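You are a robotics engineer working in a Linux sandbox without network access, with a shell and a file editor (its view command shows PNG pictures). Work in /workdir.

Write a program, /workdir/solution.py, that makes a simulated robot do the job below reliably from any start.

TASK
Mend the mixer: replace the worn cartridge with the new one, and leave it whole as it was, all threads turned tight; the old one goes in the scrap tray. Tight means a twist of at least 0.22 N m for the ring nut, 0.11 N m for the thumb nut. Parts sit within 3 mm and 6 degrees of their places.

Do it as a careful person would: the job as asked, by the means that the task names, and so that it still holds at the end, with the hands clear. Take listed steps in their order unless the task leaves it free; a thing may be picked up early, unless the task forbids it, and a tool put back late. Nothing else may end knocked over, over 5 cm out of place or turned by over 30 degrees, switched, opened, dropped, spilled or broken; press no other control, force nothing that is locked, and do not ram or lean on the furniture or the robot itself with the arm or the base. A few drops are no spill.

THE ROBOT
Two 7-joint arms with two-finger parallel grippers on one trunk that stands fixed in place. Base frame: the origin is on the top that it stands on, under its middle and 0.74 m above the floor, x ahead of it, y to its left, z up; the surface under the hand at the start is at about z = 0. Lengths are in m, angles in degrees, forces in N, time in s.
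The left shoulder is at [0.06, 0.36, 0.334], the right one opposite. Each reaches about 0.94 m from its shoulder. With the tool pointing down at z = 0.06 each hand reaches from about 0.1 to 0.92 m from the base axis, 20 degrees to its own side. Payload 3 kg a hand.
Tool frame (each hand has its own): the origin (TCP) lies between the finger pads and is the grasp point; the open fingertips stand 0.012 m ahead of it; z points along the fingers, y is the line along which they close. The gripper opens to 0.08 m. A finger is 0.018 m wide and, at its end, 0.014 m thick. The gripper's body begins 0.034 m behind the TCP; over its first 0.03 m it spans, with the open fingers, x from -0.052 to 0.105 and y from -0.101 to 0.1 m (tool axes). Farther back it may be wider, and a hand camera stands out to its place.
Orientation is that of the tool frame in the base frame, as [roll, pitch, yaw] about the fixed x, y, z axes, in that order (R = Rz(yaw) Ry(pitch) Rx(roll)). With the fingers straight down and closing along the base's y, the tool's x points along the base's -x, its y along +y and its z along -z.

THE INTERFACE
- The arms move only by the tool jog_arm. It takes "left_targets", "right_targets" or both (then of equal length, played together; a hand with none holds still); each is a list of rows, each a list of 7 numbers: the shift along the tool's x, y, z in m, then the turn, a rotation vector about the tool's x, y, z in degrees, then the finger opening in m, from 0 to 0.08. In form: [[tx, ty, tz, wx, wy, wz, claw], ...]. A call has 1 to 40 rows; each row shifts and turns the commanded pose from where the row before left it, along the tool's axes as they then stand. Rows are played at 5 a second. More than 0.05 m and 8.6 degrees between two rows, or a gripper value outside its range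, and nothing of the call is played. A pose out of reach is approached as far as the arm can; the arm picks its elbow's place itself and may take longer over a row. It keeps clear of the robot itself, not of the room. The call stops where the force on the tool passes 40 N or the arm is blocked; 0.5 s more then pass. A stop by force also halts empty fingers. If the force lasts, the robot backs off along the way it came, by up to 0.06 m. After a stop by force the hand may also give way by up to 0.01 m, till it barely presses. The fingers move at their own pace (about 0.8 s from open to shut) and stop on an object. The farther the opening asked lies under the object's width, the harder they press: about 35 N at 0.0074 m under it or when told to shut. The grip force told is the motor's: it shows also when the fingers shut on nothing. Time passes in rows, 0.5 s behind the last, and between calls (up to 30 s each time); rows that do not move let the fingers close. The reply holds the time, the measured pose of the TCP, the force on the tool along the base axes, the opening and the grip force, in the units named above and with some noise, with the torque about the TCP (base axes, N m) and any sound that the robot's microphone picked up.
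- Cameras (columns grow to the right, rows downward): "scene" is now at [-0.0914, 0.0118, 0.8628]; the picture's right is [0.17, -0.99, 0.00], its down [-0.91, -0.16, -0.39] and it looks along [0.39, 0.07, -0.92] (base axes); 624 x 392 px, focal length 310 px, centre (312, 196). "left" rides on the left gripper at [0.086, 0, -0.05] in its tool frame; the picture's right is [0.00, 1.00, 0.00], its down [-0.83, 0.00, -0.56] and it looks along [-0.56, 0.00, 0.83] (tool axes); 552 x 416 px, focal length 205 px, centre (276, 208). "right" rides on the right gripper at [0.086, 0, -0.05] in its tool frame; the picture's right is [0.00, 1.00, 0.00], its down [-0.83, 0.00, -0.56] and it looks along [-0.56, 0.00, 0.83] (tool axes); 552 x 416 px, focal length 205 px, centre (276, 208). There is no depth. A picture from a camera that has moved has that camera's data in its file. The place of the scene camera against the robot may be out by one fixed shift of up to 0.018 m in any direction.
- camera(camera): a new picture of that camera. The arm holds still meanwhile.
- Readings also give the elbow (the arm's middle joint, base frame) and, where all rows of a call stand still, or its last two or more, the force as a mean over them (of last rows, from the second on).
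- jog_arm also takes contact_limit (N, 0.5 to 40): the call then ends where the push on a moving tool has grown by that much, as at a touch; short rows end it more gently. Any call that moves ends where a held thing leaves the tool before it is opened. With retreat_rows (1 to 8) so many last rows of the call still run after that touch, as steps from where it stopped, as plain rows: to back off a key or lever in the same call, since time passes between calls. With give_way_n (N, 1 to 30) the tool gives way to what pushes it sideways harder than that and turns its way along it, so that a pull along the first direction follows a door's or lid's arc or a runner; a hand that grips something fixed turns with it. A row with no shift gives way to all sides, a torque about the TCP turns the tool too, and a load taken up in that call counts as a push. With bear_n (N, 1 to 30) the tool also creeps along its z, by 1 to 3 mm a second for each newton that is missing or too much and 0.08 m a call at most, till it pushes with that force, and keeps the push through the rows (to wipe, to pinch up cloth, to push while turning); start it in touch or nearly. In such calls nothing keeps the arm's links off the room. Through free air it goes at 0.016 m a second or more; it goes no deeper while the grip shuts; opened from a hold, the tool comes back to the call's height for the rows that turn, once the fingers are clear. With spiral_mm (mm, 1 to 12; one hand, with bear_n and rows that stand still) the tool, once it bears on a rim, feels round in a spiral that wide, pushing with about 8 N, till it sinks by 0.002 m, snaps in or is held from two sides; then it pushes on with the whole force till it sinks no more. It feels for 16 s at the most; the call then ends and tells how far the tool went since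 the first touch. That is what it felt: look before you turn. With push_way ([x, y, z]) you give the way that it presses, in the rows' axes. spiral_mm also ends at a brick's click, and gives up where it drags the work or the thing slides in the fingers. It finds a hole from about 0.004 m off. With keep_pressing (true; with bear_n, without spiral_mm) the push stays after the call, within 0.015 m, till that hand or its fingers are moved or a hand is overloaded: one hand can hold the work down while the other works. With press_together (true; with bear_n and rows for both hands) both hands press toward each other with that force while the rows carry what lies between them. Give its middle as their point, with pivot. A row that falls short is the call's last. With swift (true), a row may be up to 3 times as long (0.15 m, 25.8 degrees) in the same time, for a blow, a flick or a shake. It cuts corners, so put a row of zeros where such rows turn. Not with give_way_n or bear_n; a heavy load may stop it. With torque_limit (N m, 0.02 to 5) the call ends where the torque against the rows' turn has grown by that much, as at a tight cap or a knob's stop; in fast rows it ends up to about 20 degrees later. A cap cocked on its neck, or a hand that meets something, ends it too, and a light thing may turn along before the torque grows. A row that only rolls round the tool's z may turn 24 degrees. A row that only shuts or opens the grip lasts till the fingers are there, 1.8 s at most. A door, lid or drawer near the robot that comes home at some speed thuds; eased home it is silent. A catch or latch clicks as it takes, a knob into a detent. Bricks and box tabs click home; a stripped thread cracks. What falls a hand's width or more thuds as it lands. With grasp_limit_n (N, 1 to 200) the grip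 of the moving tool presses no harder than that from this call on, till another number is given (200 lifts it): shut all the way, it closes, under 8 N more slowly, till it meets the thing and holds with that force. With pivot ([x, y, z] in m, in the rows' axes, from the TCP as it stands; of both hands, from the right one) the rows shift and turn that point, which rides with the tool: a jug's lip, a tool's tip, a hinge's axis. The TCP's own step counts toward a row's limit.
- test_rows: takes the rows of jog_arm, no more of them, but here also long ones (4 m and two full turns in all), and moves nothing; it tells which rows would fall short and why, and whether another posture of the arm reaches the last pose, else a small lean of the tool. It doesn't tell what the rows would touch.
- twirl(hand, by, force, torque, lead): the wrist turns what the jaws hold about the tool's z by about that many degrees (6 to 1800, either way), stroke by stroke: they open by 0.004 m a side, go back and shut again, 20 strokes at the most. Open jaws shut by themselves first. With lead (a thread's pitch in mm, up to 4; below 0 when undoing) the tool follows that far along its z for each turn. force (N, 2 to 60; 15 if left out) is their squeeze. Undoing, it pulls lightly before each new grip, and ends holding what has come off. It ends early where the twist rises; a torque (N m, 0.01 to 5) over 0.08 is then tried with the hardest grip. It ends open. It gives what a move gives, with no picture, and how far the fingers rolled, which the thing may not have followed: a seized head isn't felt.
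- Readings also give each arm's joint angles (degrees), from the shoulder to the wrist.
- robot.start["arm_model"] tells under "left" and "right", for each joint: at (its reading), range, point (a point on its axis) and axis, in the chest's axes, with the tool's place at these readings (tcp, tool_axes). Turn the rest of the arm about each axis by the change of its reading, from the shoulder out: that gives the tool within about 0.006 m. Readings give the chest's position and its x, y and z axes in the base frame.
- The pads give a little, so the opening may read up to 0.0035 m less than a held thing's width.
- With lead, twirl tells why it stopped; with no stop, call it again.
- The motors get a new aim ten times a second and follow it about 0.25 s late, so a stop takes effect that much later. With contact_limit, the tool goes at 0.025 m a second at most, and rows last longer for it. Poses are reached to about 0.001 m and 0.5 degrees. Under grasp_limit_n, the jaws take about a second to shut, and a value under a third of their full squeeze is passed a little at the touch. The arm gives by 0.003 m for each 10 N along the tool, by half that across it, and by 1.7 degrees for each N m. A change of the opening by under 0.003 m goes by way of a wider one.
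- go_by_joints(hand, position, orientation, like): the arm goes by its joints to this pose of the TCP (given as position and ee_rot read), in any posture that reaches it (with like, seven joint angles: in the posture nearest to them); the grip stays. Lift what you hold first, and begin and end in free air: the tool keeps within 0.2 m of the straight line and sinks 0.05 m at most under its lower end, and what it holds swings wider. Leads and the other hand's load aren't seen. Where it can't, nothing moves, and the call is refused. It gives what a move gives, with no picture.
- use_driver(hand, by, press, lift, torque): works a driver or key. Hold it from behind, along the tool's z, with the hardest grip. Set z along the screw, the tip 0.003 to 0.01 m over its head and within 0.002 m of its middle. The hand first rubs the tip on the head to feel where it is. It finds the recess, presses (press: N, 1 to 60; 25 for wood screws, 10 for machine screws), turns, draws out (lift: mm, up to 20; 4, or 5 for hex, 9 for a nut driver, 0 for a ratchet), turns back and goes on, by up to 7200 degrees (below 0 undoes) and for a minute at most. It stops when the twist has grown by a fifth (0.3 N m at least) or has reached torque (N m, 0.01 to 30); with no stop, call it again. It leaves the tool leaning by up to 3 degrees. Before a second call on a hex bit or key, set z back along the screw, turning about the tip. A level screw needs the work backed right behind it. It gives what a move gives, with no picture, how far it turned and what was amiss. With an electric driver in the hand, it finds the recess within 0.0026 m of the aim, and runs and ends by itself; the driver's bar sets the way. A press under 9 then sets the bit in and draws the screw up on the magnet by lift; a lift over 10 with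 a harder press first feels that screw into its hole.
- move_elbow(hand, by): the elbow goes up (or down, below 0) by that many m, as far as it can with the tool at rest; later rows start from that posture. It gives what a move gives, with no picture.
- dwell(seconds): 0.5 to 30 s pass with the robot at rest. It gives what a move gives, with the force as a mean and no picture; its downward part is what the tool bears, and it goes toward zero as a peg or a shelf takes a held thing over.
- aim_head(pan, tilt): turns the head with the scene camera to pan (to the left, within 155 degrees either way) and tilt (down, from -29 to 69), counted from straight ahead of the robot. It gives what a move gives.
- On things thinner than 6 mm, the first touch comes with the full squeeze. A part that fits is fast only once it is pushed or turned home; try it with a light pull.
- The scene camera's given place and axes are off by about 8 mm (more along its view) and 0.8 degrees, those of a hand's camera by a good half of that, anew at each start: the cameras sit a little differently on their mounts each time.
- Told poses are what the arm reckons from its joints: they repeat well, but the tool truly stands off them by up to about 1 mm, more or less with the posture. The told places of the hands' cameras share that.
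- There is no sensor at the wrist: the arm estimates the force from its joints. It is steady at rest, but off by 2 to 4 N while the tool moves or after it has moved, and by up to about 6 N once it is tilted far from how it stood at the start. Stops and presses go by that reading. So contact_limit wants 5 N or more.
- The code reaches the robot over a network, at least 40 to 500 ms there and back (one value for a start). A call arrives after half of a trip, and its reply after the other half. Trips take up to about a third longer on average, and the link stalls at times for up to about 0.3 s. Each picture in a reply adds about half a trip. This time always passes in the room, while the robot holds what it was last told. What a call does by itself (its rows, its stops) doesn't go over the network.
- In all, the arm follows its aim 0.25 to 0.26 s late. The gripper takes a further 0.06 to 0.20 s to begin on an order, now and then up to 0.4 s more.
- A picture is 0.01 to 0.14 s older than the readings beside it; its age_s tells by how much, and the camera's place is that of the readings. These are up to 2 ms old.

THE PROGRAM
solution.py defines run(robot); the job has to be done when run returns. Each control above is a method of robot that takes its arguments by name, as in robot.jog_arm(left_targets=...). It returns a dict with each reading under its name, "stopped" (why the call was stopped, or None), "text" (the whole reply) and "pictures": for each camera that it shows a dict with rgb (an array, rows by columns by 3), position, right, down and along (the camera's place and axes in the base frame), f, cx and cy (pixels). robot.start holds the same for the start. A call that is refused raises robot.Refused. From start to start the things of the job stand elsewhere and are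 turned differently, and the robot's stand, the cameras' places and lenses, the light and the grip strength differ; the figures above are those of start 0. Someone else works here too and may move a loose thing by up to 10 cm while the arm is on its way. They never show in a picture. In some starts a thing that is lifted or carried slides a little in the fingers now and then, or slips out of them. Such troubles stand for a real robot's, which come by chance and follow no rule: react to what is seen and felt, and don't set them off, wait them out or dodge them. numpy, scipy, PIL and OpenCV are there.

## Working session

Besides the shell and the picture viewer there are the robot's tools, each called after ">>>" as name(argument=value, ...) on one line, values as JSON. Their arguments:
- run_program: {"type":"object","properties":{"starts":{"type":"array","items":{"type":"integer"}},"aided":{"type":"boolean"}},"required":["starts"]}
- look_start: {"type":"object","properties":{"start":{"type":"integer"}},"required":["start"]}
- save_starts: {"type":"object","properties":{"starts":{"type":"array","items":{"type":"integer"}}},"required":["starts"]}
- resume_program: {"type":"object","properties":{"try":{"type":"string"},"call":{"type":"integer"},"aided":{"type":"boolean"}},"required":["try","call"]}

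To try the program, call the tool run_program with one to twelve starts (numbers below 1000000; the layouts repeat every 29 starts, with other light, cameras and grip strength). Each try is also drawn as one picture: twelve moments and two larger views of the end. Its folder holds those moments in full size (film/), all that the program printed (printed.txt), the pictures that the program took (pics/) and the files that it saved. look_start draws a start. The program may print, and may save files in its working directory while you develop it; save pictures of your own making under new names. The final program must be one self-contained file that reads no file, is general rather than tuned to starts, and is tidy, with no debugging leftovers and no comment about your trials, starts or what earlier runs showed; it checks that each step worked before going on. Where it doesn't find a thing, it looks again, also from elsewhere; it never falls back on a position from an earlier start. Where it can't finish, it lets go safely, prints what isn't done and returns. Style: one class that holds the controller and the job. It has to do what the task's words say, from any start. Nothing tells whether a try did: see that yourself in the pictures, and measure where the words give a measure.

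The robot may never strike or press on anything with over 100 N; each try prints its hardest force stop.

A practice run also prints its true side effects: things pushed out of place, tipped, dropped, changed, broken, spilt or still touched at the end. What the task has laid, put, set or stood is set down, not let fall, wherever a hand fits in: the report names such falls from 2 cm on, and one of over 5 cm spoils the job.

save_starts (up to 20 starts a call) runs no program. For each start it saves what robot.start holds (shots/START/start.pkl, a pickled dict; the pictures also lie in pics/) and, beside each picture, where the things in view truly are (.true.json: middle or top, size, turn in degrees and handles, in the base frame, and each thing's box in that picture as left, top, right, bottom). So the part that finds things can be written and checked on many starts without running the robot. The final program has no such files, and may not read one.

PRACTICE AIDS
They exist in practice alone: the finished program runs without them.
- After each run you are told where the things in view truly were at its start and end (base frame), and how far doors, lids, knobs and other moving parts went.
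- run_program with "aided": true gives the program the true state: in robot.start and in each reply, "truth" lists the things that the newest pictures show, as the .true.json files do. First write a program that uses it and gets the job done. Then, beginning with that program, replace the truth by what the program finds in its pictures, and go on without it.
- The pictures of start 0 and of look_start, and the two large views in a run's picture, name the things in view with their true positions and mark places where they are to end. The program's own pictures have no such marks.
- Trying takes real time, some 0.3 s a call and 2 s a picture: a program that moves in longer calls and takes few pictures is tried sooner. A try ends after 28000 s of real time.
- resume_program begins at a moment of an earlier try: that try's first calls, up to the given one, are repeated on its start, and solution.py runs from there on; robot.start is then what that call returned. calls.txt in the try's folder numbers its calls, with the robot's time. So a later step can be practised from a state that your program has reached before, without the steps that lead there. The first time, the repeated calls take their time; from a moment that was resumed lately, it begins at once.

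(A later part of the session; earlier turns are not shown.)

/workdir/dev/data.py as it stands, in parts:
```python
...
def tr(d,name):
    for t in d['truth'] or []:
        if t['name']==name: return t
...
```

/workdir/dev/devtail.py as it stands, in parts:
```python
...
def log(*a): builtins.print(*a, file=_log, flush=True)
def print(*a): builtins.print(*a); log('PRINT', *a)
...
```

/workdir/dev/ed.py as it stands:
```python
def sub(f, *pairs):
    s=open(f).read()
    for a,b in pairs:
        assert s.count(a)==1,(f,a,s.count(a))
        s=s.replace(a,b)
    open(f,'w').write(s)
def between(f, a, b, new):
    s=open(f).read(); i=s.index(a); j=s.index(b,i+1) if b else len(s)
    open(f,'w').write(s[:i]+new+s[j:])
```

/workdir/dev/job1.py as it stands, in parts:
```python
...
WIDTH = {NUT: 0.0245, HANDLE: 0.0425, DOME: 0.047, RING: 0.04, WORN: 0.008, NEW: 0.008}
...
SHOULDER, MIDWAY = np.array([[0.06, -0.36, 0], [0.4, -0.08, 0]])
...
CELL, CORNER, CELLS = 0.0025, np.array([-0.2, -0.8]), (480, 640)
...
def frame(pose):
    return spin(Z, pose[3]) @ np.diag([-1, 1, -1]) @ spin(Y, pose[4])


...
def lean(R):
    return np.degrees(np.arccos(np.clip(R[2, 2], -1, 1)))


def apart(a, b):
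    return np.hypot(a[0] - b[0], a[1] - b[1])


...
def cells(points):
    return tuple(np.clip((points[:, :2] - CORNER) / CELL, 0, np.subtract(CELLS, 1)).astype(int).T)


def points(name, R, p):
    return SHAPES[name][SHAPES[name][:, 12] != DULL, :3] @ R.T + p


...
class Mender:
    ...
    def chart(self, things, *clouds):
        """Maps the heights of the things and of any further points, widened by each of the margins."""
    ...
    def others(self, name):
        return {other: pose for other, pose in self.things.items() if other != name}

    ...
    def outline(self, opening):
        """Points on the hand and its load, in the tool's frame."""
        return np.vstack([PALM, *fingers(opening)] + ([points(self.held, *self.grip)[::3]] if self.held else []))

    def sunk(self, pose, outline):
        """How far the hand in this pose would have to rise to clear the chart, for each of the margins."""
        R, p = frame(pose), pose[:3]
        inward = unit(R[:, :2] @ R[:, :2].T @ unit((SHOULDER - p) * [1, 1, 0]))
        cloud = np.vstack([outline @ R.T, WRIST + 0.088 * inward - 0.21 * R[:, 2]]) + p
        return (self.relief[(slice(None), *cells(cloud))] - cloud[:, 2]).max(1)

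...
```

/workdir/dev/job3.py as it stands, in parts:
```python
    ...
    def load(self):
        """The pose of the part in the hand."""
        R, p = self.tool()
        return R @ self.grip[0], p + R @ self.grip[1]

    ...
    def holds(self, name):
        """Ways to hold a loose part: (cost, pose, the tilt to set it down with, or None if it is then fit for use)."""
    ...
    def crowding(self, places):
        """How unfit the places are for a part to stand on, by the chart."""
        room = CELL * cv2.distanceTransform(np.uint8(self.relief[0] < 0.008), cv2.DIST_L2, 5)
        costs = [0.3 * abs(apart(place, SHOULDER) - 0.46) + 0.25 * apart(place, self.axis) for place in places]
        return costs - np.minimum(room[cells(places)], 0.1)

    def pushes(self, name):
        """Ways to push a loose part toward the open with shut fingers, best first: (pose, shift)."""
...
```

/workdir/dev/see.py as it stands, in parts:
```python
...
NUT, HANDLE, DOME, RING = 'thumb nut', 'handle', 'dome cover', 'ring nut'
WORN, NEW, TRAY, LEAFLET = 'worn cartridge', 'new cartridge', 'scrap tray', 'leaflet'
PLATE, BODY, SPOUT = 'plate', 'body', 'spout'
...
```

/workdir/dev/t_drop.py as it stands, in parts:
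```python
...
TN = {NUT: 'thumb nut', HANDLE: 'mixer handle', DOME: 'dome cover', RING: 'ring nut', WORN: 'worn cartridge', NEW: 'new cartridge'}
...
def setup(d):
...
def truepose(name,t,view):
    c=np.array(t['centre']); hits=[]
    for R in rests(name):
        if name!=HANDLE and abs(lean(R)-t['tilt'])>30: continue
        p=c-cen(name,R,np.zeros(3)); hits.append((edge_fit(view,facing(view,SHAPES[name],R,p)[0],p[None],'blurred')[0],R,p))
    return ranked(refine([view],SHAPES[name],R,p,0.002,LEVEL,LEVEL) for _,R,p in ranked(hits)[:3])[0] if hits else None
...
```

```bash
cd /workdir/dev; cat job3.py
```

```text
    # The hand

    def close_on(self, name):
        self.jaws(0)
        self.gap = self.now['right_finger_gap']
        if abs(self.gap - (LEVER if flipped(name, self.things[name][0]) else WIDTH[name])) > 0.003:
            self.miss(name)
            raise RuntimeError(f'the fingers did not meet the {name}')
        (R, p), (T, q) = self.tool(), self.things.pop(name)
        self.held, self.grip, self.misses = name, (R.T @ T, R.T @ (q - p) * [1, 0, 1]), []

    def load(self):
        """The pose of the part in the hand."""
        R, p = self.tool()
        return R @ self.grip[0], p + R @ self.grip[1]

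    def forget(self):
        """Notes that the part is no longer in the hand, and returns its name."""
        name, self.things[self.held], self.held = self.held, self.load(), None
        return name

    def open_for(self, name):
        self.opening = max(WIDTH[name], 0.014) + 0.02
        self.jaws(self.opening)

    def feel_down(self, to, force, beyond=0.0):
        """Lowers the hand gently to that height, or so much beyond it, and returns how far above it it came to bear."""
        for _ in range(2):
            self.rise(to - beyond, 0.0025, contact_limit=force)
            if self.tool()[1][2] < to + 0.003:
                break
        return self.tool()[1][2] - to

    def reach_for(self, name, pose):
        """Lowers the open hand round the part."""
        if self.feel_down(pose[2], 8) > 0.004:
            self.unsure.add(name)
            raise RuntimeError(f'something is in the way of the {name}')
        if not self.now['stopped']:
            self.follow([pose])

    def holds(self, name):
        """Ways to hold a loose part: (cost, pose, the tilt to set it down with, or None if it is then fit for use)."""
        R, p = self.things[name]
        along = heading(R[:, 0] if name == HANDLE else R[:, 2])
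        if flipped(name, R):
            for yaw in windings(p, [along]):
                yield 1, np.r_[p + R @ [-0.055, 0, 0.012], yaw, -30], 85
        if name == HANDLE and lean(R) > 30:
            return
        yaws = (along, along + 180) if name == HANDLE or 8 < lean(R) < 172 else range(0, 360, 10)
        for yaw, tilt in itertools.product(windings(p, yaws), TILTS):
            pose = np.r_[p + HOLD[name] * R[:, 2], yaw, tilt]
            if tilt or lean(R) > 6:
                centre = pose[:3] if name in (WORN, NEW) else p + SHAPES[name][:, 2].max() / 2 * R[:, 2]
                pose[:3] = centre - 0.006 * frame(pose)[:, 2]
            x, _, z = frame([0, 0, 0, yaw, 0]).T @ R[:, 2]
            needed = wrapped(180 - heading([z, x])) if lean(R) < 140 else 90 if tilt < 0 else -90
            then = np.clip(tilt + needed, min(TILTS), max(TILTS))
            if name == WORN or tilt == 0 and lean(R) < 6:
                yield 0, pose, None
            else:
                yield (1, pose, then) if abs(tilt + needed - then) < 15 else (2, pose, tilt)

    def grips(self, name):
        """The holds for which there is room, best first."""
        self.chart(self.others(name))
        outline, cloud, found = self.outline(self.opening), points(name, *self.things[name]), []
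        for cost, pose, then in self.holds(name):
            lift = max(self.sunk(pose, outline)[1] + 0.002, 0)
            if lift < 0.008 and ((cloud - pose[:3]) @ frame(pose)[:, 2]).min() > -0.03:
                pose = raised(pose, lift)
                cost += 2 * strain(pose) - 4 * self.clearance(pose, outline) + abs(pose[4]) / 500
                found.append((cost + abs(pose[3] - self.yaw) / 1e4, pose, then))
        return [way[1:] for way in sorted(found, key=lambda way: way[0])]

    def crowding(self, places):
        """How unfit the places are for a part to stand on, by the chart."""
        room = CELL * cv2.distanceTransform(np.uint8(self.relief[0] < 0.008), cv2.DIST_L2, 5)
        costs = [0.3 * abs(apart(place, SHOULDER) - 0.46) + 0.25 * apart(place, self.axis) for place in places]
        return costs - np.minimum(room[cells(places)], 0.1)

    def pushes(self, name):
        """Ways to push a loose part toward the open with shut fingers, best first: (pose, shift)."""
        R, p = self.things[name]
        centre, cloud = middle(name, R, p), points(name, R, p)[::5]
        foot, top = cloud[:, 2].min(), cloud[:, 2].max()
        self.chart({other: pose for other, pose in self.others(name).items() if other != SPOUT})
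        core = np.vstack([centre + (cloud - centre) * share for share in (0.3, 0.7)])
        shifts = [length * spin(Z, way)[:, 0] for way in range(0, 360, 15) for length in (0.03, 0.06)]
        shifts = [shift for shift in shifts
                  if self.relief[0][cells(np.vstack([core + shift / 2, core + shift]))].max() < foot + 0.005]
        self.chart(self.others(name))
        outline, found = self.outline(0), []
        for shift, cost in zip(shifts, self.crowding(centre + np.reshape(shifts, (-1, 3)))):
            way = unit(shift)
            cost -= 0.2 * abs(way @ R[:, 2]) * (name == HANDLE)  # this topples a handle that stands on its edge
            for yaw, tilt in itertools.product(windings(p, range(0, 360, 30)), (0, -30, 30, 50)):
                pose = np.r_[centre[:2], foot + 0.55 * (top - foot), yaw, tilt]
                hand = outline @ frame(pose).T
                pose[:3] -= np.r_[0.012 * frame(pose)[:2, 2], hand[:, 2].min()]
                front = (hand[hand[:, 2] + pose[2] < top] + pose[:3]) @ way
                pose[:3] += ((cloud @ way).min() - front.max() - 0.006) * way
                path = [pose + np.r_[share * (shift + 0.006 * way), 0, 0] for share in np.linspace(0, 1, 5)]
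                lift = max(0, *(self.sunk(step, outline)[1] + 0.002 for step in path))
                if lift < 0.45 * (top - foot) - 0.006:
                    found.append((cost + strain(pose) + lift + abs(tilt) / 5000, raised(pose, lift), shift + 0.006 * way))
        return [way[1:] for way in sorted(found, key=lambda way: way[0])]

    def shove(self, name):
        self.jaws(0)
        ways = self.pushes(name)
        number = self.approach([pose for pose, _ in ways], 0.05)
        if number is None:
            self.miss(name)
            raise RuntimeError(f'the {name} lies out of reach')
        pose, shift = ways[number]
        if self.feel_down(pose[2], 6) < 0.004:
            self.play(self.rows([pose + np.r_[shift, 0, 0]], 0.005), contact_limit=10)
            self.play(self.rows([pose + np.r_[0.85 * shift, 0, 0]]) * (not self.now['stopped']))
        self.rise(pose[2] + 0.05)
        self.open_for(name)
        self.unsure.add(name)
        self.locate(name)

    def pick(self, name):
        """Takes a loose part up; returns the tilt to set it down with, or None if it is fit for use."""
        self.open_for(name)
        for _ in range(5):
            ways, (R, p) = self.grips(name), self.things[name]
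            short = max(points(name, R, p)[:, 2].max() - HOLD[name] + 0.035, 0.045)
            number = self.approach([pose for pose, _ in ways], short)
            if number is not None:
                break
            self.shove(name)
        else:
            raise RuntimeError(f'there is no room to take the {name}')
        pose, then = ways[number]
        if not self.recheck(name, self.look(), 1 if then is None else 0.8):
            self.miss(name)
            raise RuntimeError(f'the {name} is no longer where it was')
        T, q = self.things[name]
        pose = np.r_[q + T @ R.T @ (pose[:3] - p), pose[3] + heading((T @ R.T)[:, 0]), pose[4]]
        self.follow([raised(pose, short)])
        self.reach_for(name, pose)
        self.close_on(name)
        self.rise(pose[2] + 0.04)
        return then

    def parking(self):
        """Open places on the table, each with its cost."""
        self.chart(self.things, points(WORN, *self.things[TRAY]))
        places = np.array(list(itertools.product(np.arange(0.18, 0.6, 0.03), np.arange(-0.36, 0.3, 0.03), [0])))
        return [(cost, place) for cost, place in zip(self.crowding(places), places) if 0.38 < apart(place, SHOULDER) < 0.7]

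    def spots(self, tilt):
        """Poses in which to set the held part down, best first: the worn cartridge in the tray, others on the table."""
        if self.held == WORN:
            self.chart(self.things)
            R, p = self.things[TRAY]
            offsets = itertools.product((-0.03, -0.015, 0, 0.015, 0.03), repeat=2)
            places, tilts = [(0.5 * np.hypot(x, y), p + R @ [x, y, 0.005]) for x, y in offsets], TILTS
        else:
            places, tilts = self.parking(), [tilt]
        outline, now, found = self.outline(self.opening), self.pose(), []
        for (cost, place), slant in itertools.product(places, tilts):
            height = place[2] + 0.001 - (outline @ frame([0, 0, 0, 0, slant])[2]).min()
            for yaw in windings(place, range(0, 360, 30)):
                pose = np.r_[place[:2], height, yaw, slant]
                room = self.clearance(pose, outline)
                effort = 2 * strain(pose) + abs(slant - now[4]) / 330 + abs(yaw - now[3]) / 1e4
                found += [(cost + effort - 4 * room, pose)] * int(room > 0)
        return [pose for _, pose in sorted(found, key=lambda spot: spot[0])]

    def set_down(self, tilt=0):
        name = self.held
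        for _ in range(4):
            if name == WORN and TRAY in self.unsure:
                self.locate(TRAY)
            pose = self.travel(self.spots(tilt), 0.045)
            view = self.look()
            if name == WORN and not self.glimpsed(TRAY, view):
                self.unsure.add(TRAY)
            elif not self.refresh(view):
                break
        self.rise(pose[2] + 0.012)
        if self.feel_down(pose[2], 5, 0.01) > 0.009:
            raise RuntimeError(f'something is in the way under the {name}')
        R, p = self.things[self.forget()]
        self.rise(self.tool()[1][2] + 0.001)
        self.open_for(name)
        self.rise(pose[2] + 0.045)
        self.follow([raised(pose, 0.045)])
        self.things[name] = spin(Z, heading(R[:, 0])), np.r_[p[:2], 0.004 * (name == WORN)]
        if lean(R) > 6 or not self.recheck(name, self.look()):
            self.unsure.add(name)
            self.locate(name)

    # The mixer

    def over_mixer(self, height, yaw):
        return [np.r_[self.axis[:2], height, turn, 0] for turn in windings(self.axis, (yaw, yaw + 180))]

    def twirl(self, **arguments):
        stop = self.call('twirl', hand='right', **arguments)
        self.claw = 0.0 if 'still held' in stop else min(self.now['right_finger_gap'], 0.08)
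        return stop

    def take_off(self, name):
        R, p = self.things[name]
        self.open_for(name)
        height = max(p[2] + HOLD[name], LOWEST)
        goals = self.over_mixer(height, heading(R[:, 0]) if name == HANDLE else self.yaw)
        pose = self.travel(goals, 0.21 - height)
        self.follow([raised(pose, 0.008)])
        self.reach_for(name, pose)
        for _ in range(3 if name in THREADS else 0):
            if 'come off' in self.twirl(by=-840, force=30, lead=-THREADS[name][0]):
                break
            self.follow([np.r_[pose[:3], self.pose()[3:]]])
        self.things[name] = spin(Z, heading(R[:, 0])), self.tool()[1] - HOLD[name] * Z
        self.close_on(name)
        top = SOCKET_TOP if name in (WORN, NEW) else STEM_TOP
        if (self.rise(self.tool()[1][2] + 0.008, 0.002, contact_limit=12 if name in THREADS else 35)
                or self.rise(top + HOLD[name] + 0.018, 0.01)):
            self.miss(self.forget())
            raise RuntimeError(f'the {name} does not come off')

    def put_on(self, name):
        """Lowers the held part onto the mixer until it is home, or rests on the start of its thread."""
        top = SOCKET_TOP if name == NEW else STEM_TOP
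        goals = self.over_mixer(top + self.grip[1][2] + 0.012, self.yaw)
        if name == HANDLE:
            turn = heading(self.load()[0][:, 0]) - self.pose()[3]
            goals = [goal for goal in goals if abs(wrapped(goal[3] + turn - self.yaw)) < 90]
        pose = self.travel(goals)
        score, R, p = self.height_fit(name, self.look(), *self.load())
        if score < 0.12:
            raise RuntimeError(f'the {name} does not sit right in the fingers')
        home = self.tool()[1][2] - p[2] + SEAT[name] + (0.003 * THREADS[name][0] if name in THREADS else 0)
        if name == HANDLE:
            self.follow([pose + [0, 0, 0, wrapped(self.yaw - heading(R[:, 0])), 0]])
        self.heard = ''
        for slack in (0.0025, 0.0035, 0.0035, 0.0035):
            self.rise(home - 0.004, 0.003, contact_limit=7)
            if self.tool()[1][2] < home + slack or 'snap' in self.heard:
                break
            self.play([np.zeros(6)] * 5, bear_n=10, spiral_mm=3)
        else:
            raise RuntimeError(f'the {name} does not go home')
        if name not in THREADS:
            self.rise(self.tool()[1][2] - 0.004, 0.002)
            self.rise(self.tool()[1][2] + 0.004)
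        if name in (DOME, HANDLE) and 'snap' not in self.heard:
            raise RuntimeError(f'the {name} does not snap home')
        self.things[self.forget()] = spin(Z, self.yaw), self.axis + SEAT[name] * Z

    def tighten(self, name):
        """Runs the nut down its thread, then turns it in slow strokes until it has withstood the twist three times."""
        pitch, force, torque = THREADS[name]
        start = np.r_[self.axis[:2], max(SEAT[name] + HOLD[name], LOWEST), heading(self.axis - SHOULDER) + 45, 0]
        if name == RING:
            self.open_for(name)
            self.rise(LOWEST + 0.003 * pitch)
        self.twirl(by=900, force=force, torque=torque, lead=pitch)
        turned, withstood = self.now['fingers rolled'], 0
        for _ in range(24):
            self.open_for(name)
            self.follow([start])
            self.jaws(0)
            withstood += 'torque grew' in self.play([[0, 0, 0, 0, 0, 2]] * 40, torque_limit=torque)
            turned += start[3] - self.pose()[3]
            if withstood == 3:
                break
        if withstood < 3 or turned < 900:
            raise RuntimeError(f'the {name} does not run home and get tight')

    def height_fit(self, name, view, R, p):
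        return refine([view], SHAPES[name], R, p, 0.007, [view['axes'][:, 0], Z], [Z] * (name == HANDLE), 8)

    def seated(self, name):
        """Whether the part shows in its place on the mixer, from one side or another."""
        R, p = spin(Z, self.yaw), self.axis + SEAT[name] * Z
        for turn in (0, 90, 180):
            score, T, q = self.height_fit(name, self.look_at(None, self.axis + 0.19 * Z, 0.21, self.yaw + turn), R, p)
            if score > 0.17 and -0.005 < q[2] - p[2] < 0.0028 and abs(heading((T @ R.T)[:, 0])) < 4:
                return True
        return False

    # The job

    def in_tray(self):
        R, p = self.things[TRAY]
        return (np.abs((points(WORN, *self.things[WORN]) - p) @ R) < [0.062, 0.072, 0.09]).all()

    def remove(self, name):
        if name in self.unsure:
            self.locate(name)
        if self.on_mixer(self.things[name][1]):
            if name == WORN:
                self.locate(TRAY)
            self.take_off(name)
            self.set_down()

    def scrap(self):
        for name in (TRAY, WORN):
            self.locate(name)
        if not self.in_tray():
            self.pick(WORN)
            self.set_down()
        if not self.in_tray():
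            raise RuntimeError('the worn cartridge is not in the tray')

    def fetch(self, name):
        """Takes the part upright into the hand; one that lies otherwise is first turned over or brought nearer."""
        self.locate(name)
        for _ in range(5):
            if self.on_mixer(self.things[name][1]):
                return self.take_off(name)
            tilt = self.pick(name)
            if tilt is None:
                return None
            self.set_down(tilt)
        raise RuntimeError(f'the {name} does not stay upright')

    def install(self, name):
        self.fetch(name)
        self.put_on(name)
        self.unsure.add(name)
        if name in THREADS:
            self.tighten(name)
        self.open_for(name)
        if not self.seated(name):
            raise RuntimeError(f'the {name} is not in its place')
        self.unsure.discard(name)

    def free_hand(self):
        """Sets down what the hand holds, or lets go of what it has met."""
        if self.held:
            self.set_down(0 if lean(self.grip[0]) > 165 else self.pose()[4])
        else:
            self.jaws(max(self.opening, self.claw))

    def insist(self, step, *arguments):
        self.misses = []
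        for attempt in range(TRIES):
            try:
                if attempt:
                    self.free_hand()
                return step(*arguments)
            except RuntimeError as trouble:
                print(f'Trouble: {trouble}.')
        raise RuntimeError(f'{TRIES} attempts failed')

    def stow_left_arm(self):
        self.call('go_by_joints', hand='left', position=[0.36, 0.56, 0.52], orientation=[180, 0, 180],
                  like=[0, -30, -35, 125, -20, 85, -25])

    def withdraw(self):
        """Leaves the hand empty and well above the work."""
        try:
            self.free_hand()
            if self.axis is not None:
                self.travel(self.over_mixer(0.34, self.yaw))
        except RuntimeError as trouble:
            print(f'Trouble: {trouble}.')
            if self.held:
                self.forget()
                self.rise(0, 0.005, contact_limit=6)
            self.jaws(self.opening)
            self.rise(0.34)

    def run(self):
        steps = [('clear the left arm', self.stow_left_arm), ('find the things', self.survey)]
        steps += [(f'take off the {name}', self.remove, name) for name in (NUT, HANDLE, DOME, RING, WORN)]
        steps += [(f'fit the {name}', self.install, name) for name in (NEW, RING, DOME, HANDLE, NUT)]
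        steps += [('leave the worn cartridge in the tray', self.scrap)]
        try:
            while steps:
                self.insist(*steps[0][1:])
                steps.pop(0)
            print('The mixer is mended.')
        except RuntimeError as trouble:
            print(f'Giving up: {trouble}. Not done: {"; ".join(step[0] for step in steps)}.')
        self.withdraw()


def run(robot):
    Mender(robot).run()
```

```bash
cd /workdir/dev; cat devtail.py; cat x1.py; cat build.sh rep.sh; cat t_tmp.py; cat t_drop.py; cat res.py; cat data.py; ls ../runs | tail -20
```

```text
import builtins, pickle, time, traceback, functools
np.set_printoptions(precision=4, suppress=True, linewidth=200)
_log = open('log.txt', 'w')
def log(*a): builtins.print(*a, file=_log, flush=True)
def print(*a): builtins.print(*a); log('PRINT', *a)
_TN = {NUT: 'thumb nut', HANDLE: 'mixer handle', DOME: 'dome cover', RING: 'ring nut', WORN: 'worn cartridge', NEW: 'new cartridge', TRAY: 'scrap', LEAFLET: 'leaflet'}
def _fmt(v):
    if isinstance(v, dict): return 'view'
    if isinstance(v, (list, tuple)):
        if len(v) == 3 and isinstance(v[1], np.ndarray) and v[1].shape == (3, 3): return '(%.2f lean %.0f %s)' % (v[0], lean(v[1]), v[2].round(4))
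        return '[%d: %s]' % (len(v), ' '.join(_fmt(q) for q in v[:2]))
    if isinstance(v, np.ndarray): return 'lean %.0f' % lean(v) if v.shape == (3, 3) else str(v.round(4))
    if isinstance(v, float): return '%.4f' % v
    return str(v)[:110]
class Dev(Mender):
    depth = 0; n = 0; truth = {}; label = ''
    def call(self, control, **a):
        try: return super().call(control, **a)
        finally:
            l = self.now; self.elbow = min(getattr(self, 'elbow', (9,)), (l['right_elbow'][2], *l['right_elbow'][:2])); self.calls = getattr(self, 'calls', 0) + 1
            for t in l.get('truth') or []: self.truth[t['name']] = t
            extra = {k: v for k, v in a.items() if k not in ('right_targets', 'hand', 'like')}
            if extra or l['stopped'] or l.get('heard'):
                t = self.truth.get(_TN.get(self.held)); rel = ''
                if t and l.get('truth'): rel = 'TRUE rel %s tilt %s yaw %s' % (((np.array(t['centre']) - self.tool()[1]) * 1000).round(1), t['tilt'], t['yaw'])
                log('  ' * self.depth + f"> {control} {extra} t={l['time_s']} {self.pose().round(4)} F={l['right_force']} gap={l['right_finger_gap']} {l.get('fingers rolled', '')} {rel} {l.get('heard') or ''} {(l['stopped'] or '').replace('the force on the tool changed by as much as was asked', 'TOUCH').split(';')[0][:140]}")
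    def look(self):
        camera = self.robot.camera
        def keep(**a):
            r = camera(**a); p = r['pictures']['right']; self.n += 1
            for t in r.get('truth') or []: self.truth[t['name']] = t
            d = {k: v for k, v in p.items() if k != 'rgb'}
            d.update(png=cv2.imencode('.png', p['rgb'][:, :, ::-1])[1], truth=r.get('truth'), held=self.held, read={k: v for k, v in self.now.items() if k not in ('pictures', 'text', 'truth')},
                     state={k: getattr(self, k) for k in ('mount', 'axis', 'yaw', 'things', 'unsure', 'held', 'grip', 'gap', 'claw', 'opening')})
            pickle.dump(d, open(f"v{self.n:03d}_{self.label}.pkl", 'wb')); log('  ' * self.depth + f'picture {self.n} at {self.pose().round(3)}')
            return r
        class Proxy:
            camera = staticmethod(keep)
        robot, self.robot = self.robot, Proxy
        try: return super().look()
        finally: self.robot = robot
    def reaches(self, way):
        ok = super().reaches(way)
        if not ok: log('  ' * self.depth + 'unreachable', way[-1].round(3))
        return ok
    def err(self, name):
        t = self.truth.get(_TN.get(name))
        if t is None or name not in self.things: return ''
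        R, p = self.things[name]; P = points(name, R, p); c = p + R @ ((SHAPES[name][:, :3].min(0) + SHAPES[name][:, :3].max(0)) / 2)
        return 'ERR %s tilt %s/%.0f' % (((c - np.array(t.get('centre', t.get('top')))) * 1000).round(1), t.get('tilt'), lean(R))
def _wrap(k):
    f = getattr(Mender, k)
    @functools.wraps(f)
    def g(self, *a, **kw):
        big = k in ('survey', 'remove', 'install', 'scrap', 'locate', 'examine', 'pick', 'set_down', 'take_off', 'put_on', 'tighten', 'seated', 'withdraw')
        old = self.label
        if big:
            log('  ' * self.depth + k, *map(_fmt, a), 't=%s' % self.now['time_s']); self.depth += 1
            self.label = k.replace('_', '') + '_' + str(a[0] if a and isinstance(a[0], str) else self.held).replace(' ', '')
        t0 = time.process_time()
        try:
            r = f(self, *a, **kw)
            name = a[0] if a and isinstance(a[0], str) else None
            if k != 'recheck' or not r or len(a) > 2 and a[2] != 0.6 or len(a) == 2:
                log('  ' * self.depth + '=', k, *([] if big else map(_fmt, a)), '->', _fmt(r), self.err(name) if k in ('recheck', 'examine', 'locate') else '', 'cpu %.1f' % (time.process_time() - t0))
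            return r
        finally:
            self.label = old
            if big: self.depth -= 1
    setattr(Dev, k, g)
for _k in 'survey remove install scrap locate examine pick set_down take_off put_on tighten seated withdraw recheck refresh candidates find calibrate grips spots feel_down'.split(): _wrap(_k)
_refine = refine
def refine(*a, **kw):
    r = _refine(*a, **kw)
    import sys
    if sys._getframe(1).f_code.co_name in ('height_fit',) or sys._getframe(2).f_code.co_name == 'recheck': log('        refine', _fmt(r), 'moved', ((r[2] - a[3]) * 1000).round(1), 'turn %.1f' % heading((r[1] @ a[2].T)[:, 0]))
    return r
def run(robot):
    j = Dev(robot)
    try: j.run()
    except Exception: print(traceback.format_exc())
    print('t', j.now['time_s'], 'pictures', j.n, 'lowest elbow', j.elbow, 'cpu %.0f' % time.process_time())

import random
_rows = Dev.rows
class Drop(Dev):
    """Dev only: lets parts fall during carries."""
    chance = 0.4; dropped = None
    def __init__(self, robot):
        super().__init__(robot); self.rng = random.Random(int(robot.start['pictures']['scene']['rgb'].sum())); self.count = {}; self.armed = False
    def follow(self, way):
        if self.held and self.armed and len(way) > 3 and self.count.get(self.held, 0) < 1 and self.rng.random() < self.chance:
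            self.count[self.held] = self.count.get(self.held, 0) + 1
            rows = self.rows(way)[:38]; k = self.rng.randrange(max(len(rows) - 3, 1)); T = self.targets(rows[:k + 5] + [np.zeros(6)] * 2)
            for t in T[k:k + 3]: t[6] = min(self.gap + 0.012, 0.08)
            log('DROP', self.held, 'row', k, 'of', len(rows)); print('DROP', self.held)
            self.call('jog_arm', right_targets=T); self.jaws(0)
        return super().follow(way)
    def take_off(self, name):
        self.armed = True
        return super().take_off(name)
def run(robot):
    j = Drop(robot)
    try: j.run()
    except Exception: print(traceback.format_exc())
    print('t', j.now['time_s'], 'pictures', j.n, 'lowest elbow', j.elbow, 'cpu %.0f' % time.process_time())
#!/bin/bash
cd /workdir/dev; cat see.py job1.py job2.py job3.py > final.py
if [ "$1" = final ]; then cp final.py ../solution.py; else cat final.py devtail.py $1 > ../solution.py; fi
python -c "import ast;ast.parse(open('/workdir/solution.py').read())"; wc -l final.py
#!/bin/bash
# short report of a run
for d in /workdir/runs/$1_*; do echo "== $(basename $d): $(grep -h '^PRINT' $d/log.txt | sed 's/PRINT //' | cut -c1-150 | tr '\n' '|')"; done
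from t_drop import *
import time
for r,k,name in ((2,34,NEW),(10,26,NEW),(22,38,NEW),(13,33,RING),(1,14,HANDLE),(22,14,HANDLE),(22,26,DOME),(4,29,DOME),(9,34,WORN),(6,21,WORN),(11,33,DOME),(7,24,DOME),(14,22,WORN),(13,20,WORN),(10,21,WORN),(1,41,HANDLE)):
    d=load(glob.glob(f'/workdir/runs/037_start{r}/v{k:03d}*')[0]); j,v=setup(d)
    s,R,p=truepose(name,tr(d,TN[name]),v); j.things[name]=R,p; j.opening=max(WIDTH[name],0.014)+0.02
    g=j.grips(name); t=time.time(); P=j.pushes(name)
    print(r,name,'lean %.0f'%lean(R),middle(name,R,p).round(3),'axis',j.axis[:2].round(3),'grips',len(g),g and g[0][0][3:].round(),g and g[0][1],'| pushes',len(P),P and (P[0][0].round(3),P[0][1].round(3)),'%.1fs'%(time.time()-t))
import sys; sys.path.insert(0,'/workdir/dev')
from data import *
import final as F
from final import *
from multiprocessing import Pool
cv2.setNumThreads(1)
TN = {NUT: 'thumb nut', HANDLE: 'mixer handle', DOME: 'dome cover', RING: 'ring nut', WORN: 'worn cartridge', NEW: 'new cartridge'}
LAB={k.replace(' ',''):k for k in TN}
class Rb: start={}
def walls(j):
    for x, y, radius, height in ROBOT: j.wall_off(np.hypot(GROUND[..., 0] - x, np.abs(GROUND[..., 1]) - y) < radius, height)
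    R, p = j.things[LEAFLET]
    j.wall_off((np.abs((GROUND - p[:2]) @ R[:2, :2] - [0.2, 0]) < [0.16, 0.215]).all(2), 0.27); j.wall_off(GROUND[..., 0] > j.axis[0] + WALL, 1)
def setup(d):
    j=Mender(Rb); j.now=d['read']
    for k,v in d['state'].items(): setattr(j,k,v)
    walls(j)
    class C:
        @staticmethod
        def camera(camera): return {'pictures':{'right':d}}
    j.robot=C
    return j, j.look()
def cen(name,R,p): return p+R@((SHAPES[name][:,:3].min(0)+SHAPES[name][:,:3].max(0))/2)
def truepose(name,t,view):
    c=np.array(t['centre']); hits=[]
    for R in rests(name):
        if name!=HANDLE and abs(lean(R)-t['tilt'])>30: continue
        p=c-cen(name,R,np.zeros(3)); hits.append((edge_fit(view,facing(view,SHAPES[name],R,p)[0],p[None],'blurred')[0],R,p))
    return ranked(refine([view],SHAPES[name],R,p,0.002,LEVEL,LEVEL) for _,R,p in ranked(hits)[:3])[0] if hits else None
def one(f):
    d=load(f); name=LAB.get(d['label'].split('_')[1])
    if not name or d['held']: return
    j,view=setup(d); t=tr(d,TN[name])
    if not t or j.on_mixer(np.array(t['centre'])): return
    if name not in j.unsure: return
    h=truepose(name,t,view)
    if h is None: return
    s,R,p=h; un=j.uncluttered(view,name); E,Pa=facing(view,SHAPES[name],R,p); c=np.array(t['centre'])
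    j.chart(j.others(name))
    return '%s %-9s tilt %3d d=%.2f px %s hid %d edge %.2f masked %.2f paint %.2f -> %.2f'%(f[23:].split('_')[0]+' '+d['label'][:3],name[:9],t['tilt'],np.linalg.norm(c-view['eye']),project(view,c).round(),j.hidden(view['eye'],c),edge_fit(view,E,p[None])[0],edge_fit(un,E,p[None])[0],paint_fit(view,Pa,p[None])[0],s)
if __name__=='__main__':
    fs=sorted(glob.glob('/workdir/runs/037_*/v*_locate*')+glob.glob('/workdir/runs/037_*/v*_examine*'))
    fs=[f for f in fs if int(os.path.basename(f)[1:4])<42]
    with Pool(2) as P: out=[x for x in P.map(one,fs) if x]
    for x in sorted(out,key=lambda x:(x.split()[2],x)): print(x)

def restore(robot, pkl, **over):
    j = Dev(robot); s = pickle.load(open(pkl, 'rb'))['state']
    for k, v in {**s, **over}.items(): setattr(j, k, v)
    walls(j)
    return j
def walls(j):
    for x, y, radius, height in ROBOT: j.wall_off(np.hypot(GROUND[..., 0] - x, np.abs(GROUND[..., 1]) - y) < radius, height)
    R, p = j.things[LEAFLET]
    j.wall_off((np.abs((GROUND - p[:2]) @ R[:2, :2] - [0.2, 0]) < [0.16, 0.215]).all(2), 0.27); j.wall_off(GROUND[..., 0] > j.axis[0] + WALL, 1)
import pickle, glob, cv2, numpy as np, os
np.set_printoptions(precision=4, suppress=True, linewidth=200)
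def load(f):
    d=pickle.load(open(f,'rb')); d['rgb']=cv2.imdecode(d['png'],1)[:,:,::-1].copy(); d['file']=f
    d['label']=os.path.basename(f)[5:-4]
    return d
def tr(d,name):
    for t in d['truth'] or []:
        if t['name']==name: return t
def files(pat,run='02[23]_*'): return sorted(glob.glob(f'/workdir/runs/{run}/v*_{pat}.pkl'))
def sheet(imgs,cols,out='/workdir/pics/m1.png',scale=1,labels=None):
    h=max(i.shape[0] for i in imgs); w=max(i.shape[1] for i in imgs)
    rows=(len(imgs)+cols-1)//cols; S=np.zeros((rows*h,cols*w,3),np.uint8)
    for k,i in enumerate(imgs):
        if i.ndim==2: i=np.dstack([i]*3)
        S[k//cols*h:k//cols*h+i.shape[0],k%cols*w:k%cols*w+i.shape[1]]=i
    if scale!=1: S=cv2.resize(S,None,fx=scale,fy=scale,interpolation=cv2.INTER_CUBIC if scale>1 else cv2.INTER_AREA)
    if labels:
        for k,l in enumerate(labels): cv2.putText(S,str(l),(int(k%cols*w*scale)+2,int(k//cols*h*scale)+11),0,0.4,(255,255,0),1)
    cv2.imwrite(out,S[:,:,::-1])
def proj(d,P):
    q=np.asarray(P,float)-d['position']; z=q@d['along']
    return np.stack([d['cx']+d['f']*(q@d['right'])/z,d['cy']+d['f']*(q@d['down'])/z],-1)
def crop(d,P,w,h=None):
    h=h or w; u,v=proj(d,P)
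    return cv2.getRectSubPix(d['rgb'],(w,h),(float(round(u)),float(round(v))))[::-1,::-1].copy()
036_start21
036_start23
036_start24
036_start25
036_start28
036_start3
036_start5
036_start6
037_start1
037_start10
037_start11
037_start13
037_start14
037_start17
037_start2
037_start22
037_start4
037_start6
037_start7
037_start9
```

```bash
cd /workdir/dev; ./build.sh; cat > t_tmp2.py <<'EOF'
from t_drop import *
for r,k,name in ((13,20,WORN),(10,21,WORN),(6,21,WORN),(22,26,DOME),(4,29,DOME),(9,34,WORN),(14,22,WORN)):
    d=load(glob.glob(f'/workdir/runs/037_start{r}/v{k:03d}*')[0]); j,v=setup(d)
    s,R,p=truepose(name,tr(d,TN[name]),v); j.things[name]=R,p; j.opening=max(WIDTH[name],0.014)+0.02
    print('==',r,name,'lean %.0f'%lean(R),'p',p.round(3),'dir',R[:,2].round(2),'axis',j.axis[:2].round(3),{k:v[1][:2].round(3).tolist() for k,v in j.things.items() if k not in (PLATE,BODY,SPOUT,name) and apart(v[1],p)<0.2})
    j.chart(j.others(name)); outline, cloud = j.outline(j.opening), points(name, *j.things[name])
    for cost,pose,then in list(j.holds(name))[:24]:
        print('   ',pose.round(3),cost,then,'sunk',j.sunk(pose,outline).round(3),'palm %.3f'%((cloud - pose[:3]) @ frame(pose)[:, 2]).min())
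EOF
python t_tmp2.py
```

```text
1118 final.py
== 13 worn cartridge lean 87 p [0.347 0.095 0.012] dir [-0.97 -0.25  0.05] axis [0.322 0.23 ] {'scrap tray': [0.355, -0.011], 'new cartridge': [0.195, 0.09], 'dome cover': [0.209, -0.003]}
    [  0.293   0.081   0.021 194.742   0.   ] 0 None sunk [0.019 0.022 0.025 0.025 0.069] palm -0.005
    [  0.294   0.082   0.021 194.742 -15.   ] 0 None sunk [0.022 0.025 0.027 0.053 0.084] palm -0.018
    [  0.291   0.081   0.021 194.742  15.   ] 0 None sunk [0.018 0.022 0.026 0.027 0.044] palm -0.004
    [  0.295   0.082   0.02  194.742 -30.   ] 0 None sunk [0.023 0.026 0.029 0.083 0.107] palm -0.030
    [  0.29    0.08    0.02  194.742  30.   ] 0 None sunk [0.019 0.022 0.029 0.052 0.062] palm -0.009
    [  0.288   0.08    0.019 194.742  50.   ] 0 None sunk [0.054 0.063 0.067 0.094 0.105] palm -0.014
    [ 0.293  0.081  0.021 14.742  0.   ] 0 None sunk [0.019 0.022 0.025 0.025 0.069] palm -0.005
    [  0.291   0.081   0.021  14.742 -15.   ] 0 None sunk [0.025 0.028 0.034 0.043 0.047] palm -0.004
    [ 0.294  0.082  0.021 14.742 15.   ] 0 None sunk [0.022 0.025 0.027 0.053 0.084] palm -0.018
    [  0.29    0.08    0.02   14.742 -30.   ] 0 None sunk [0.045 0.053 0.057 0.068 0.074] palm -0.009
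    [ 0.295  0.082  0.02  14.742 30.   ] 0 None sunk [0.023 0.026 0.029 0.083 0.107] palm -0.030
    [ 0.297  0.082  0.019 14.742 50.   ] 0 None sunk [0.021 0.027 0.03  0.101 0.124] palm -0.043
== 10 worn cartridge lean 89 p [0.282 0.013 0.014] dir [-0.29  0.96  0.01] axis [0.373 0.18 ] {'scrap tray': [0.242, -0.111], 'new cartridge': [0.366, -0.003], 'thumb nut': [0.181, 0.092], 'handle': [0.24, 0.131], 'dome cover': [0.449, -0.09]}
    [  0.266   0.067   0.021 106.824   0.   ] 0 None sunk [0.017 0.02  0.022 0.022 0.022] palm -0.006
    [  0.266   0.065   0.021 106.824 -15.   ] 0 None sunk [0.017 0.021 0.024 0.024 0.024] palm -0.020
    [  0.265   0.068   0.021 106.824  15.   ] 0 None sunk [0.019 0.022 0.024 0.024 0.078] palm -0.003
    [  0.266   0.064   0.02  106.824 -30.   ] 0 None sunk [0.018 0.022 0.026 0.026 0.026] palm -0.032
    [  0.265   0.07    0.02  106.824  30.   ] 0 None sunk [0.022 0.026 0.038 0.061 0.092] palm -0.008
    [  0.264   0.071   0.019 106.824  50.   ] 0 None sunk [0.064 0.071 0.077 0.091 0.118] palm -0.013
== 6 worn cartridge lean 89 p [0.478 0.168 0.012] dir [ 0.89 -0.47  0.02] axis [0.371 0.08 ] {'leaflet': [0.642, 0.169], 'new cartridge': [0.285, 0.157]}
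    [  0.528   0.142   0.019 -27.728   0.   ] 0 None sunk [0.041 0.044 0.069 0.09  0.121] palm -0.006
    [  0.526   0.143   0.019 -27.728 -15.   ] 0 None sunk [0.018 0.021 0.041 0.051 0.092] palm -0.019
    [  0.529   0.141   0.019 -27.728  15.   ] 0 None sunk [0.075 0.083 0.093 0.114 0.143] palm -0.003
    [  0.525   0.143   0.018 -27.728 -30.   ] 0 None sunk [-0.003  0.001  0.009  0.028  0.057] palm -0.032
    [  0.53    0.14    0.018 -27.728  30.   ] 0 None sunk [0.098 0.108 0.121 0.142 0.172] palm -0.008
    [  0.532   0.14    0.017 -27.728  50.   ] 0 None sunk [0.193 0.196 0.211 0.218 0.244] palm -0.013
    [  0.528   0.142   0.019 152.272   0.   ] 0 None sunk [0.104 0.107 0.128 0.151 0.179] palm -0.006
    [  0.529   0.141   0.019 152.272 -15.   ] 0 None sunk [0.15  0.17  0.174 0.197 0.233] palm -0.003
    [  0.526   0.143   0.019 152.272  15.   ] 0 None sunk [0.018 0.05  0.069 0.093 0.121] palm -0.019
    [  0.53    0.14    0.018 152.272 -30.   ] 0 None sunk [0.199 0.203 0.224 0.247 0.281] palm -0.008
    [  0.525   0.143   0.018 152.272  30.   ] 0 None sunk [-0.003  0.001  0.009  0.028  0.057] palm -0.032
    [  0.524   0.144   0.017 152.272  50.   ] 0 None sunk [0.046 0.049 0.059 0.079 0.102] palm -0.044
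== 22 dome cover lean 89 p [0.465 0.077 0.021] dir [0.1  1.   0.02] axis [0.372 0.08 ] {'worn cartridge': [0.372, 0.08], 'ring nut': [0.372, 0.08], 'leaflet': [0.644, 0.063], 'scrap tray': [0.429, -0.103], 'handle': [0.289, 0.132]}
    [ 0.467  0.095  0.028 84.356  0.   ] 2 0 sunk [0.111 0.114 0.118 0.125 0.136] palm -0.018
    [  0.467   0.093   0.027  84.356 -15.   ] 2 -15 sunk [0.116 0.119 0.125 0.135 0.148] palm -0.022
    [ 0.467  0.096  0.027 84.356 15.   ] 2 15 sunk [0.104 0.107 0.113 0.12  0.136] palm -0.019
    [  0.467   0.092   0.027  84.356 -30.   ] 2 -30 sunk [0.119 0.122 0.13  0.142 0.168] palm -0.024
    [ 0.467  0.098  0.027 84.356 30.   ] 2 30 sunk [0.059 0.067 0.071 0.114 0.13 ] palm -0.020
    [ 0.467  0.099  0.025 84.356 50.   ] 1 -30.0 sunk [0.032 0.041 0.056 0.074 0.122] palm -0.018
== 4 dome cover lean 90 p [ 0.372 -0.093  0.027] dir [ 0.09  1.   -0.  ] axis [0.322 0.181] {'scrap tray': [0.331, -0.069], 'thumb nut': [0.361, 0.059]}
    [ 0.373 -0.076  0.033 85.017  0.   ] 2 0 sunk [0.007 0.01  0.013 0.013 0.013] palm -0.018
    [  0.373  -0.077   0.033  85.017 -15.   ] 2 -15 sunk [0.009 0.012 0.015 0.015 0.015] palm -0.022
    [ 0.374 -0.074  0.033 85.017 15.   ] 2 15 sunk [0.008 0.012 0.015 0.015 0.015] palm -0.019
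    [  0.373  -0.079   0.033  85.017 -30.   ] 2 -30 sunk [0.011 0.014 0.017 0.017 0.017] palm -0.024
    [ 0.374 -0.073  0.033 85.017 30.   ] 2 30 sunk [0.011 0.014 0.017 0.017 0.017] palm -0.020
    [ 0.374 -0.071  0.031 85.017 50.   ] 1 -30.0 sunk [0.012 0.015 0.018 0.018 0.038] palm -0.018
== 9 worn cartridge lean 91 p [ 0.069 -0.126  0.014] dir [ 0.71 -0.7  -0.02] axis [0.322 0.129] {'new cartridge': [0.181, 0.038]}
    [  0.109  -0.165   0.019 135.588   0.   ] 0 None sunk [0.841 0.844 0.848 0.855 0.972] palm -0.007
    [  0.111  -0.166   0.019 135.588 -15.   ] 0 None sunk [0.86  0.863 0.927 0.971 0.982] palm -0.002
    [  0.108  -0.164   0.019 135.588  15.   ] 0 None sunk [-0.005 -0.005 -0.005  0.851  0.862] palm -0.021
    [  0.112  -0.167   0.018 135.588 -30.   ] 0 None sunk [0.928 0.947 0.967 0.982 0.993] palm -0.007
    [  0.107  -0.163   0.018 135.588  30.   ] 0 None sunk [0.782 0.785 0.804 0.827 0.853] palm -0.033
    [  0.106  -0.162   0.017 135.588  50.   ] 0 None sunk [0.9   0.903 0.919 0.926 0.948] palm -0.045
== 14 worn cartridge lean 88 p [0.435 0.028 0.015] dir [ 0.91 -0.42  0.03] axis [0.323 0.13 ] {'scrap tray': [0.413, -0.145], 'new cartridge': [0.362, 0.005], 'handle': [0.27, -0.03], 'ring nut': [0.55, -0.099]}
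    [  0.486   0.005   0.022 -24.684   0.   ] 0 None sunk [0.122 0.132 0.145 0.174 0.199] palm -0.006
    [  0.484   0.006   0.022 -24.684 -15.   ] 0 None sunk [0.088 0.103 0.127 0.146 0.178] palm -0.019
    [  0.487   0.004   0.022 -24.684  15.   ] 0 None sunk [0.131 0.153 0.177 0.203 0.248] palm -0.003
    [  0.483   0.006   0.021 -24.684 -30.   ] 0 None sunk [0.086 0.101 0.115 0.138 0.169] palm -0.031
    [  0.488   0.004   0.021 -24.684  30.   ] 0 None sunk [0.194 0.205 0.218 0.242 0.261] palm -0.008
    [  0.49    0.003   0.02  -24.684  50.   ] 0 None sunk [0.234 0.243 0.248 0.27  0.876] palm -0.013
    [  0.486   0.005   0.022 155.316   0.   ] 0 None sunk [0.122 0.131 0.152 0.207 0.218] palm -0.006
    [  0.487   0.004   0.022 155.316 -15.   ] 0 None sunk [0.131 0.153 0.188 0.231 0.248] palm -0.003
    [  0.484   0.006   0.022 155.316  15.   ] 0 None sunk [0.1   0.11  0.127 0.184 0.197] palm -0.019
    [  0.488   0.004   0.021 155.316 -30.   ] 0 None sunk [0.194 0.205 0.218 0.254 0.278] palm -0.008
    [  0.483   0.006   0.021 155.316  30.   ] 0 None sunk [0.086 0.101 0.115 0.138 0.169] palm -0.031
    [  0.482   0.007   0.02  155.316  50.   ] 0 None sunk [0.087 0.097 0.111 0.134 0.165] palm -0.044
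```

```bash
cd /workdir/dev; cat ed.py; python - <<'EOF'
from ed import *
between('job3.py','    def crowding(self, places):','    def pushes(self, name):','''    def crowding(self, places):
        """How unfit the places are for a part: far from the arm's best reach, near low things or near tall ones."""
        rooms = [CELL * cv2.distanceTransform(np.uint8(self.relief[0] < height), cv2.DIST_L2, 5) for height in (0.008, 0.05)]
        low, tall = (room[cells(places)] for room in rooms)
        return 0.3 * np.abs(apart(places.T, SHOULDER) - 0.46) - np.minimum(low, 0.1) - np.minimum(tall, 0.13) / 2

''')
sub('job3.py',("""        return [(cost, place) for cost, place in zip(self.crowding(places), places) if 0.38 < apart(place, SHOULDER) < 0.7]""",
"""        places = places[np.abs(apart(places.T, SHOULDER) - 0.54) < 0.16]
        return list(zip(self.crowding(places) + 0.25 * apart(places.T, self.axis), places))"""))
sub('devtail.py',("'tighten', 'seated', 'withdraw')","'tighten', 'seated', 'withdraw', 'shove')"),("grips spots feel_down'","grips spots feel_down shove pushes approach'"),
("def print(*a): builtins.print(*a); log('PRINT', *a)","def print(*a): log('PRINT', *a); builtins.print(*a) if not str(a[0]).startswith(('Trouble','DROP')) else 0"))
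EOF
./build.sh; sed -n '/def crowding/,/def pushes/p' job3.py; python t_tmp.py
```

```text
def sub(f, *pairs):
    s=open(f).read()
    for a,b in pairs:
        assert s.count(a)==1,(f,a,s.count(a))
        s=s.replace(a,b)
    open(f,'w').write(s)
def between(f, a, b, new):
    s=open(f).read(); i=s.index(a); j=s.index(b,i+1) if b else len(s)
    open(f,'w').write(s[:i]+new+s[j:])
1119 final.py
    def crowding(self, places):
        """How unfit the places are for a part: far from the arm's best reach, near low things or near tall ones."""
        rooms = [CELL * cv2.distanceTransform(np.uint8(self.relief[0] < height), cv2.DIST_L2, 5) for height in (0.008, 0.05)]
        low, tall = (room[cells(places)] for room in rooms)
        return 0.3 * np.abs(apart(places.T, SHOULDER) - 0.46) - np.minimum(low, 0.1) - np.minimum(tall, 0.13) / 2

    def pushes(self, name):
2 new cartridge lean 90 [0.227 0.185 0.012] axis [0.321 0.23 ] grips 0 [] [] | pushes 11 (array([  0.316,   0.179,   0.033,  90.   , -30.   ]), array([-0.066,  0.   ,  0.   ])) 1.6s
10 new cartridge lean 92 [0.337 0.144 0.023] axis [0.373 0.18 ] grips 0 [] [] | pushes 10 (array([  0.395,   0.123,   0.045,  90.   , -30.   ]), array([-0.035,  0.009,  0.   ])) 1.4s
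22 new cartridge lean 91 [0.303 0.041 0.013] axis [0.372 0.08 ] grips 0 [] [] | pushes 7 (array([  0.34 ,  -0.114,   0.03 , -30.   , -30.   ]), array([-0.009,  0.035,  0.   ])) 0.8s
13 ring nut lean 88 [0.137 0.275 0.02 ] axis [0.322 0.23 ] grips 0 [] [] | pushes 0 [] 1.9s
1 handle lean 179 [ 0.258 -0.047  0.012] axis [0.372 0.08 ] grips 1 [  0. -30.] 85 | pushes 558 (array([ 0.313, -0.015,  0.028, 60.   ,  0.   ]), array([-0.031, -0.018,  0.   ])) 2.4s
22 handle lean 173 [0.281 0.108 0.01 ] axis [0.372 0.08 ] grips 0 [] [] | pushes 43 (array([  0.404,   0.19 ,   0.031, 120.   ,  50.   ]), array([-0.057, -0.033,  0.   ])) 1.8s
22 dome cover lean 89 [0.467 0.097 0.022] axis [0.372 0.08 ] grips 0 [] [] | pushes 108 (array([  0.457,   0.137,   0.036, 210.   ,   0.   ]), array([ 0.017, -0.064,  0.   ])) 1.8s
4 dome cover lean 90 [ 0.374 -0.073  0.027] axis [0.322 0.181] grips 0 [] [] | pushes 498 (array([  0.421,  -0.086,   0.046, 210.   ,   0.   ]), array([-0.035,  0.009,  0.   ])) 1.1s
9 worn cartridge lean 91 [ 0.096 -0.151  0.013] axis [0.322 0.129] grips 1 [136.  15.] None | pushes 200 (array([ 0.142, -0.134,  0.03 , 60.   , 30.   ]), array([-0.035, -0.009,  0.   ])) 2.8s
6 worn cartridge lean 89 [0.511 0.151 0.013] axis [0.371 0.08 ] grips 0 [] [] | pushes 20 (array([0.521, 0.191, 0.026, 0.   , 0.   ]), array([-0.017, -0.064,  0.   ])) 1.4s
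11 dome cover lean 9 [0.037 0.244 0.02 ] axis [0.322 0.18 ] grips 0 [] [] | pushes 0 [] 1.5s
7 dome cover lean 2 [ 0.407 -0.026  0.018] axis [0.372 0.08 ] grips 7 [-30.   0.] None | pushes 8 (array([  0.439,   0.006,   0.039, 120.   ,   0.   ]), array([-0.025, -0.025,  0.   ])) 0.9s
14 worn cartridge lean 88 [0.468 0.013 0.016] axis [0.323 0.13 ] grips 0 [] [] | pushes 0 [] 1.6s
13 worn cartridge lean 87 [0.311 0.086 0.014] axis [0.322 0.23 ] grips 0 [] [] | pushes 41 (array([ 0.368,  0.101,  0.026, 90.   ,  0.   ]), array([-0.064, -0.017,  0.   ])) 1.5s
10 worn cartridge lean 89 [0.271 0.048 0.015] axis [0.373 0.18 ] grips 0 [] [] | pushes 91 (array([ 0.305,  0.057,  0.028, 90.   ,  0.   ]), array([-0.035, -0.009,  0.   ])) 1.5s
1 handle lean 86 [0.272 0.139 0.013] axis [0.372 0.08 ] grips 0 [] [] | pushes 0 [] 0.0s
```

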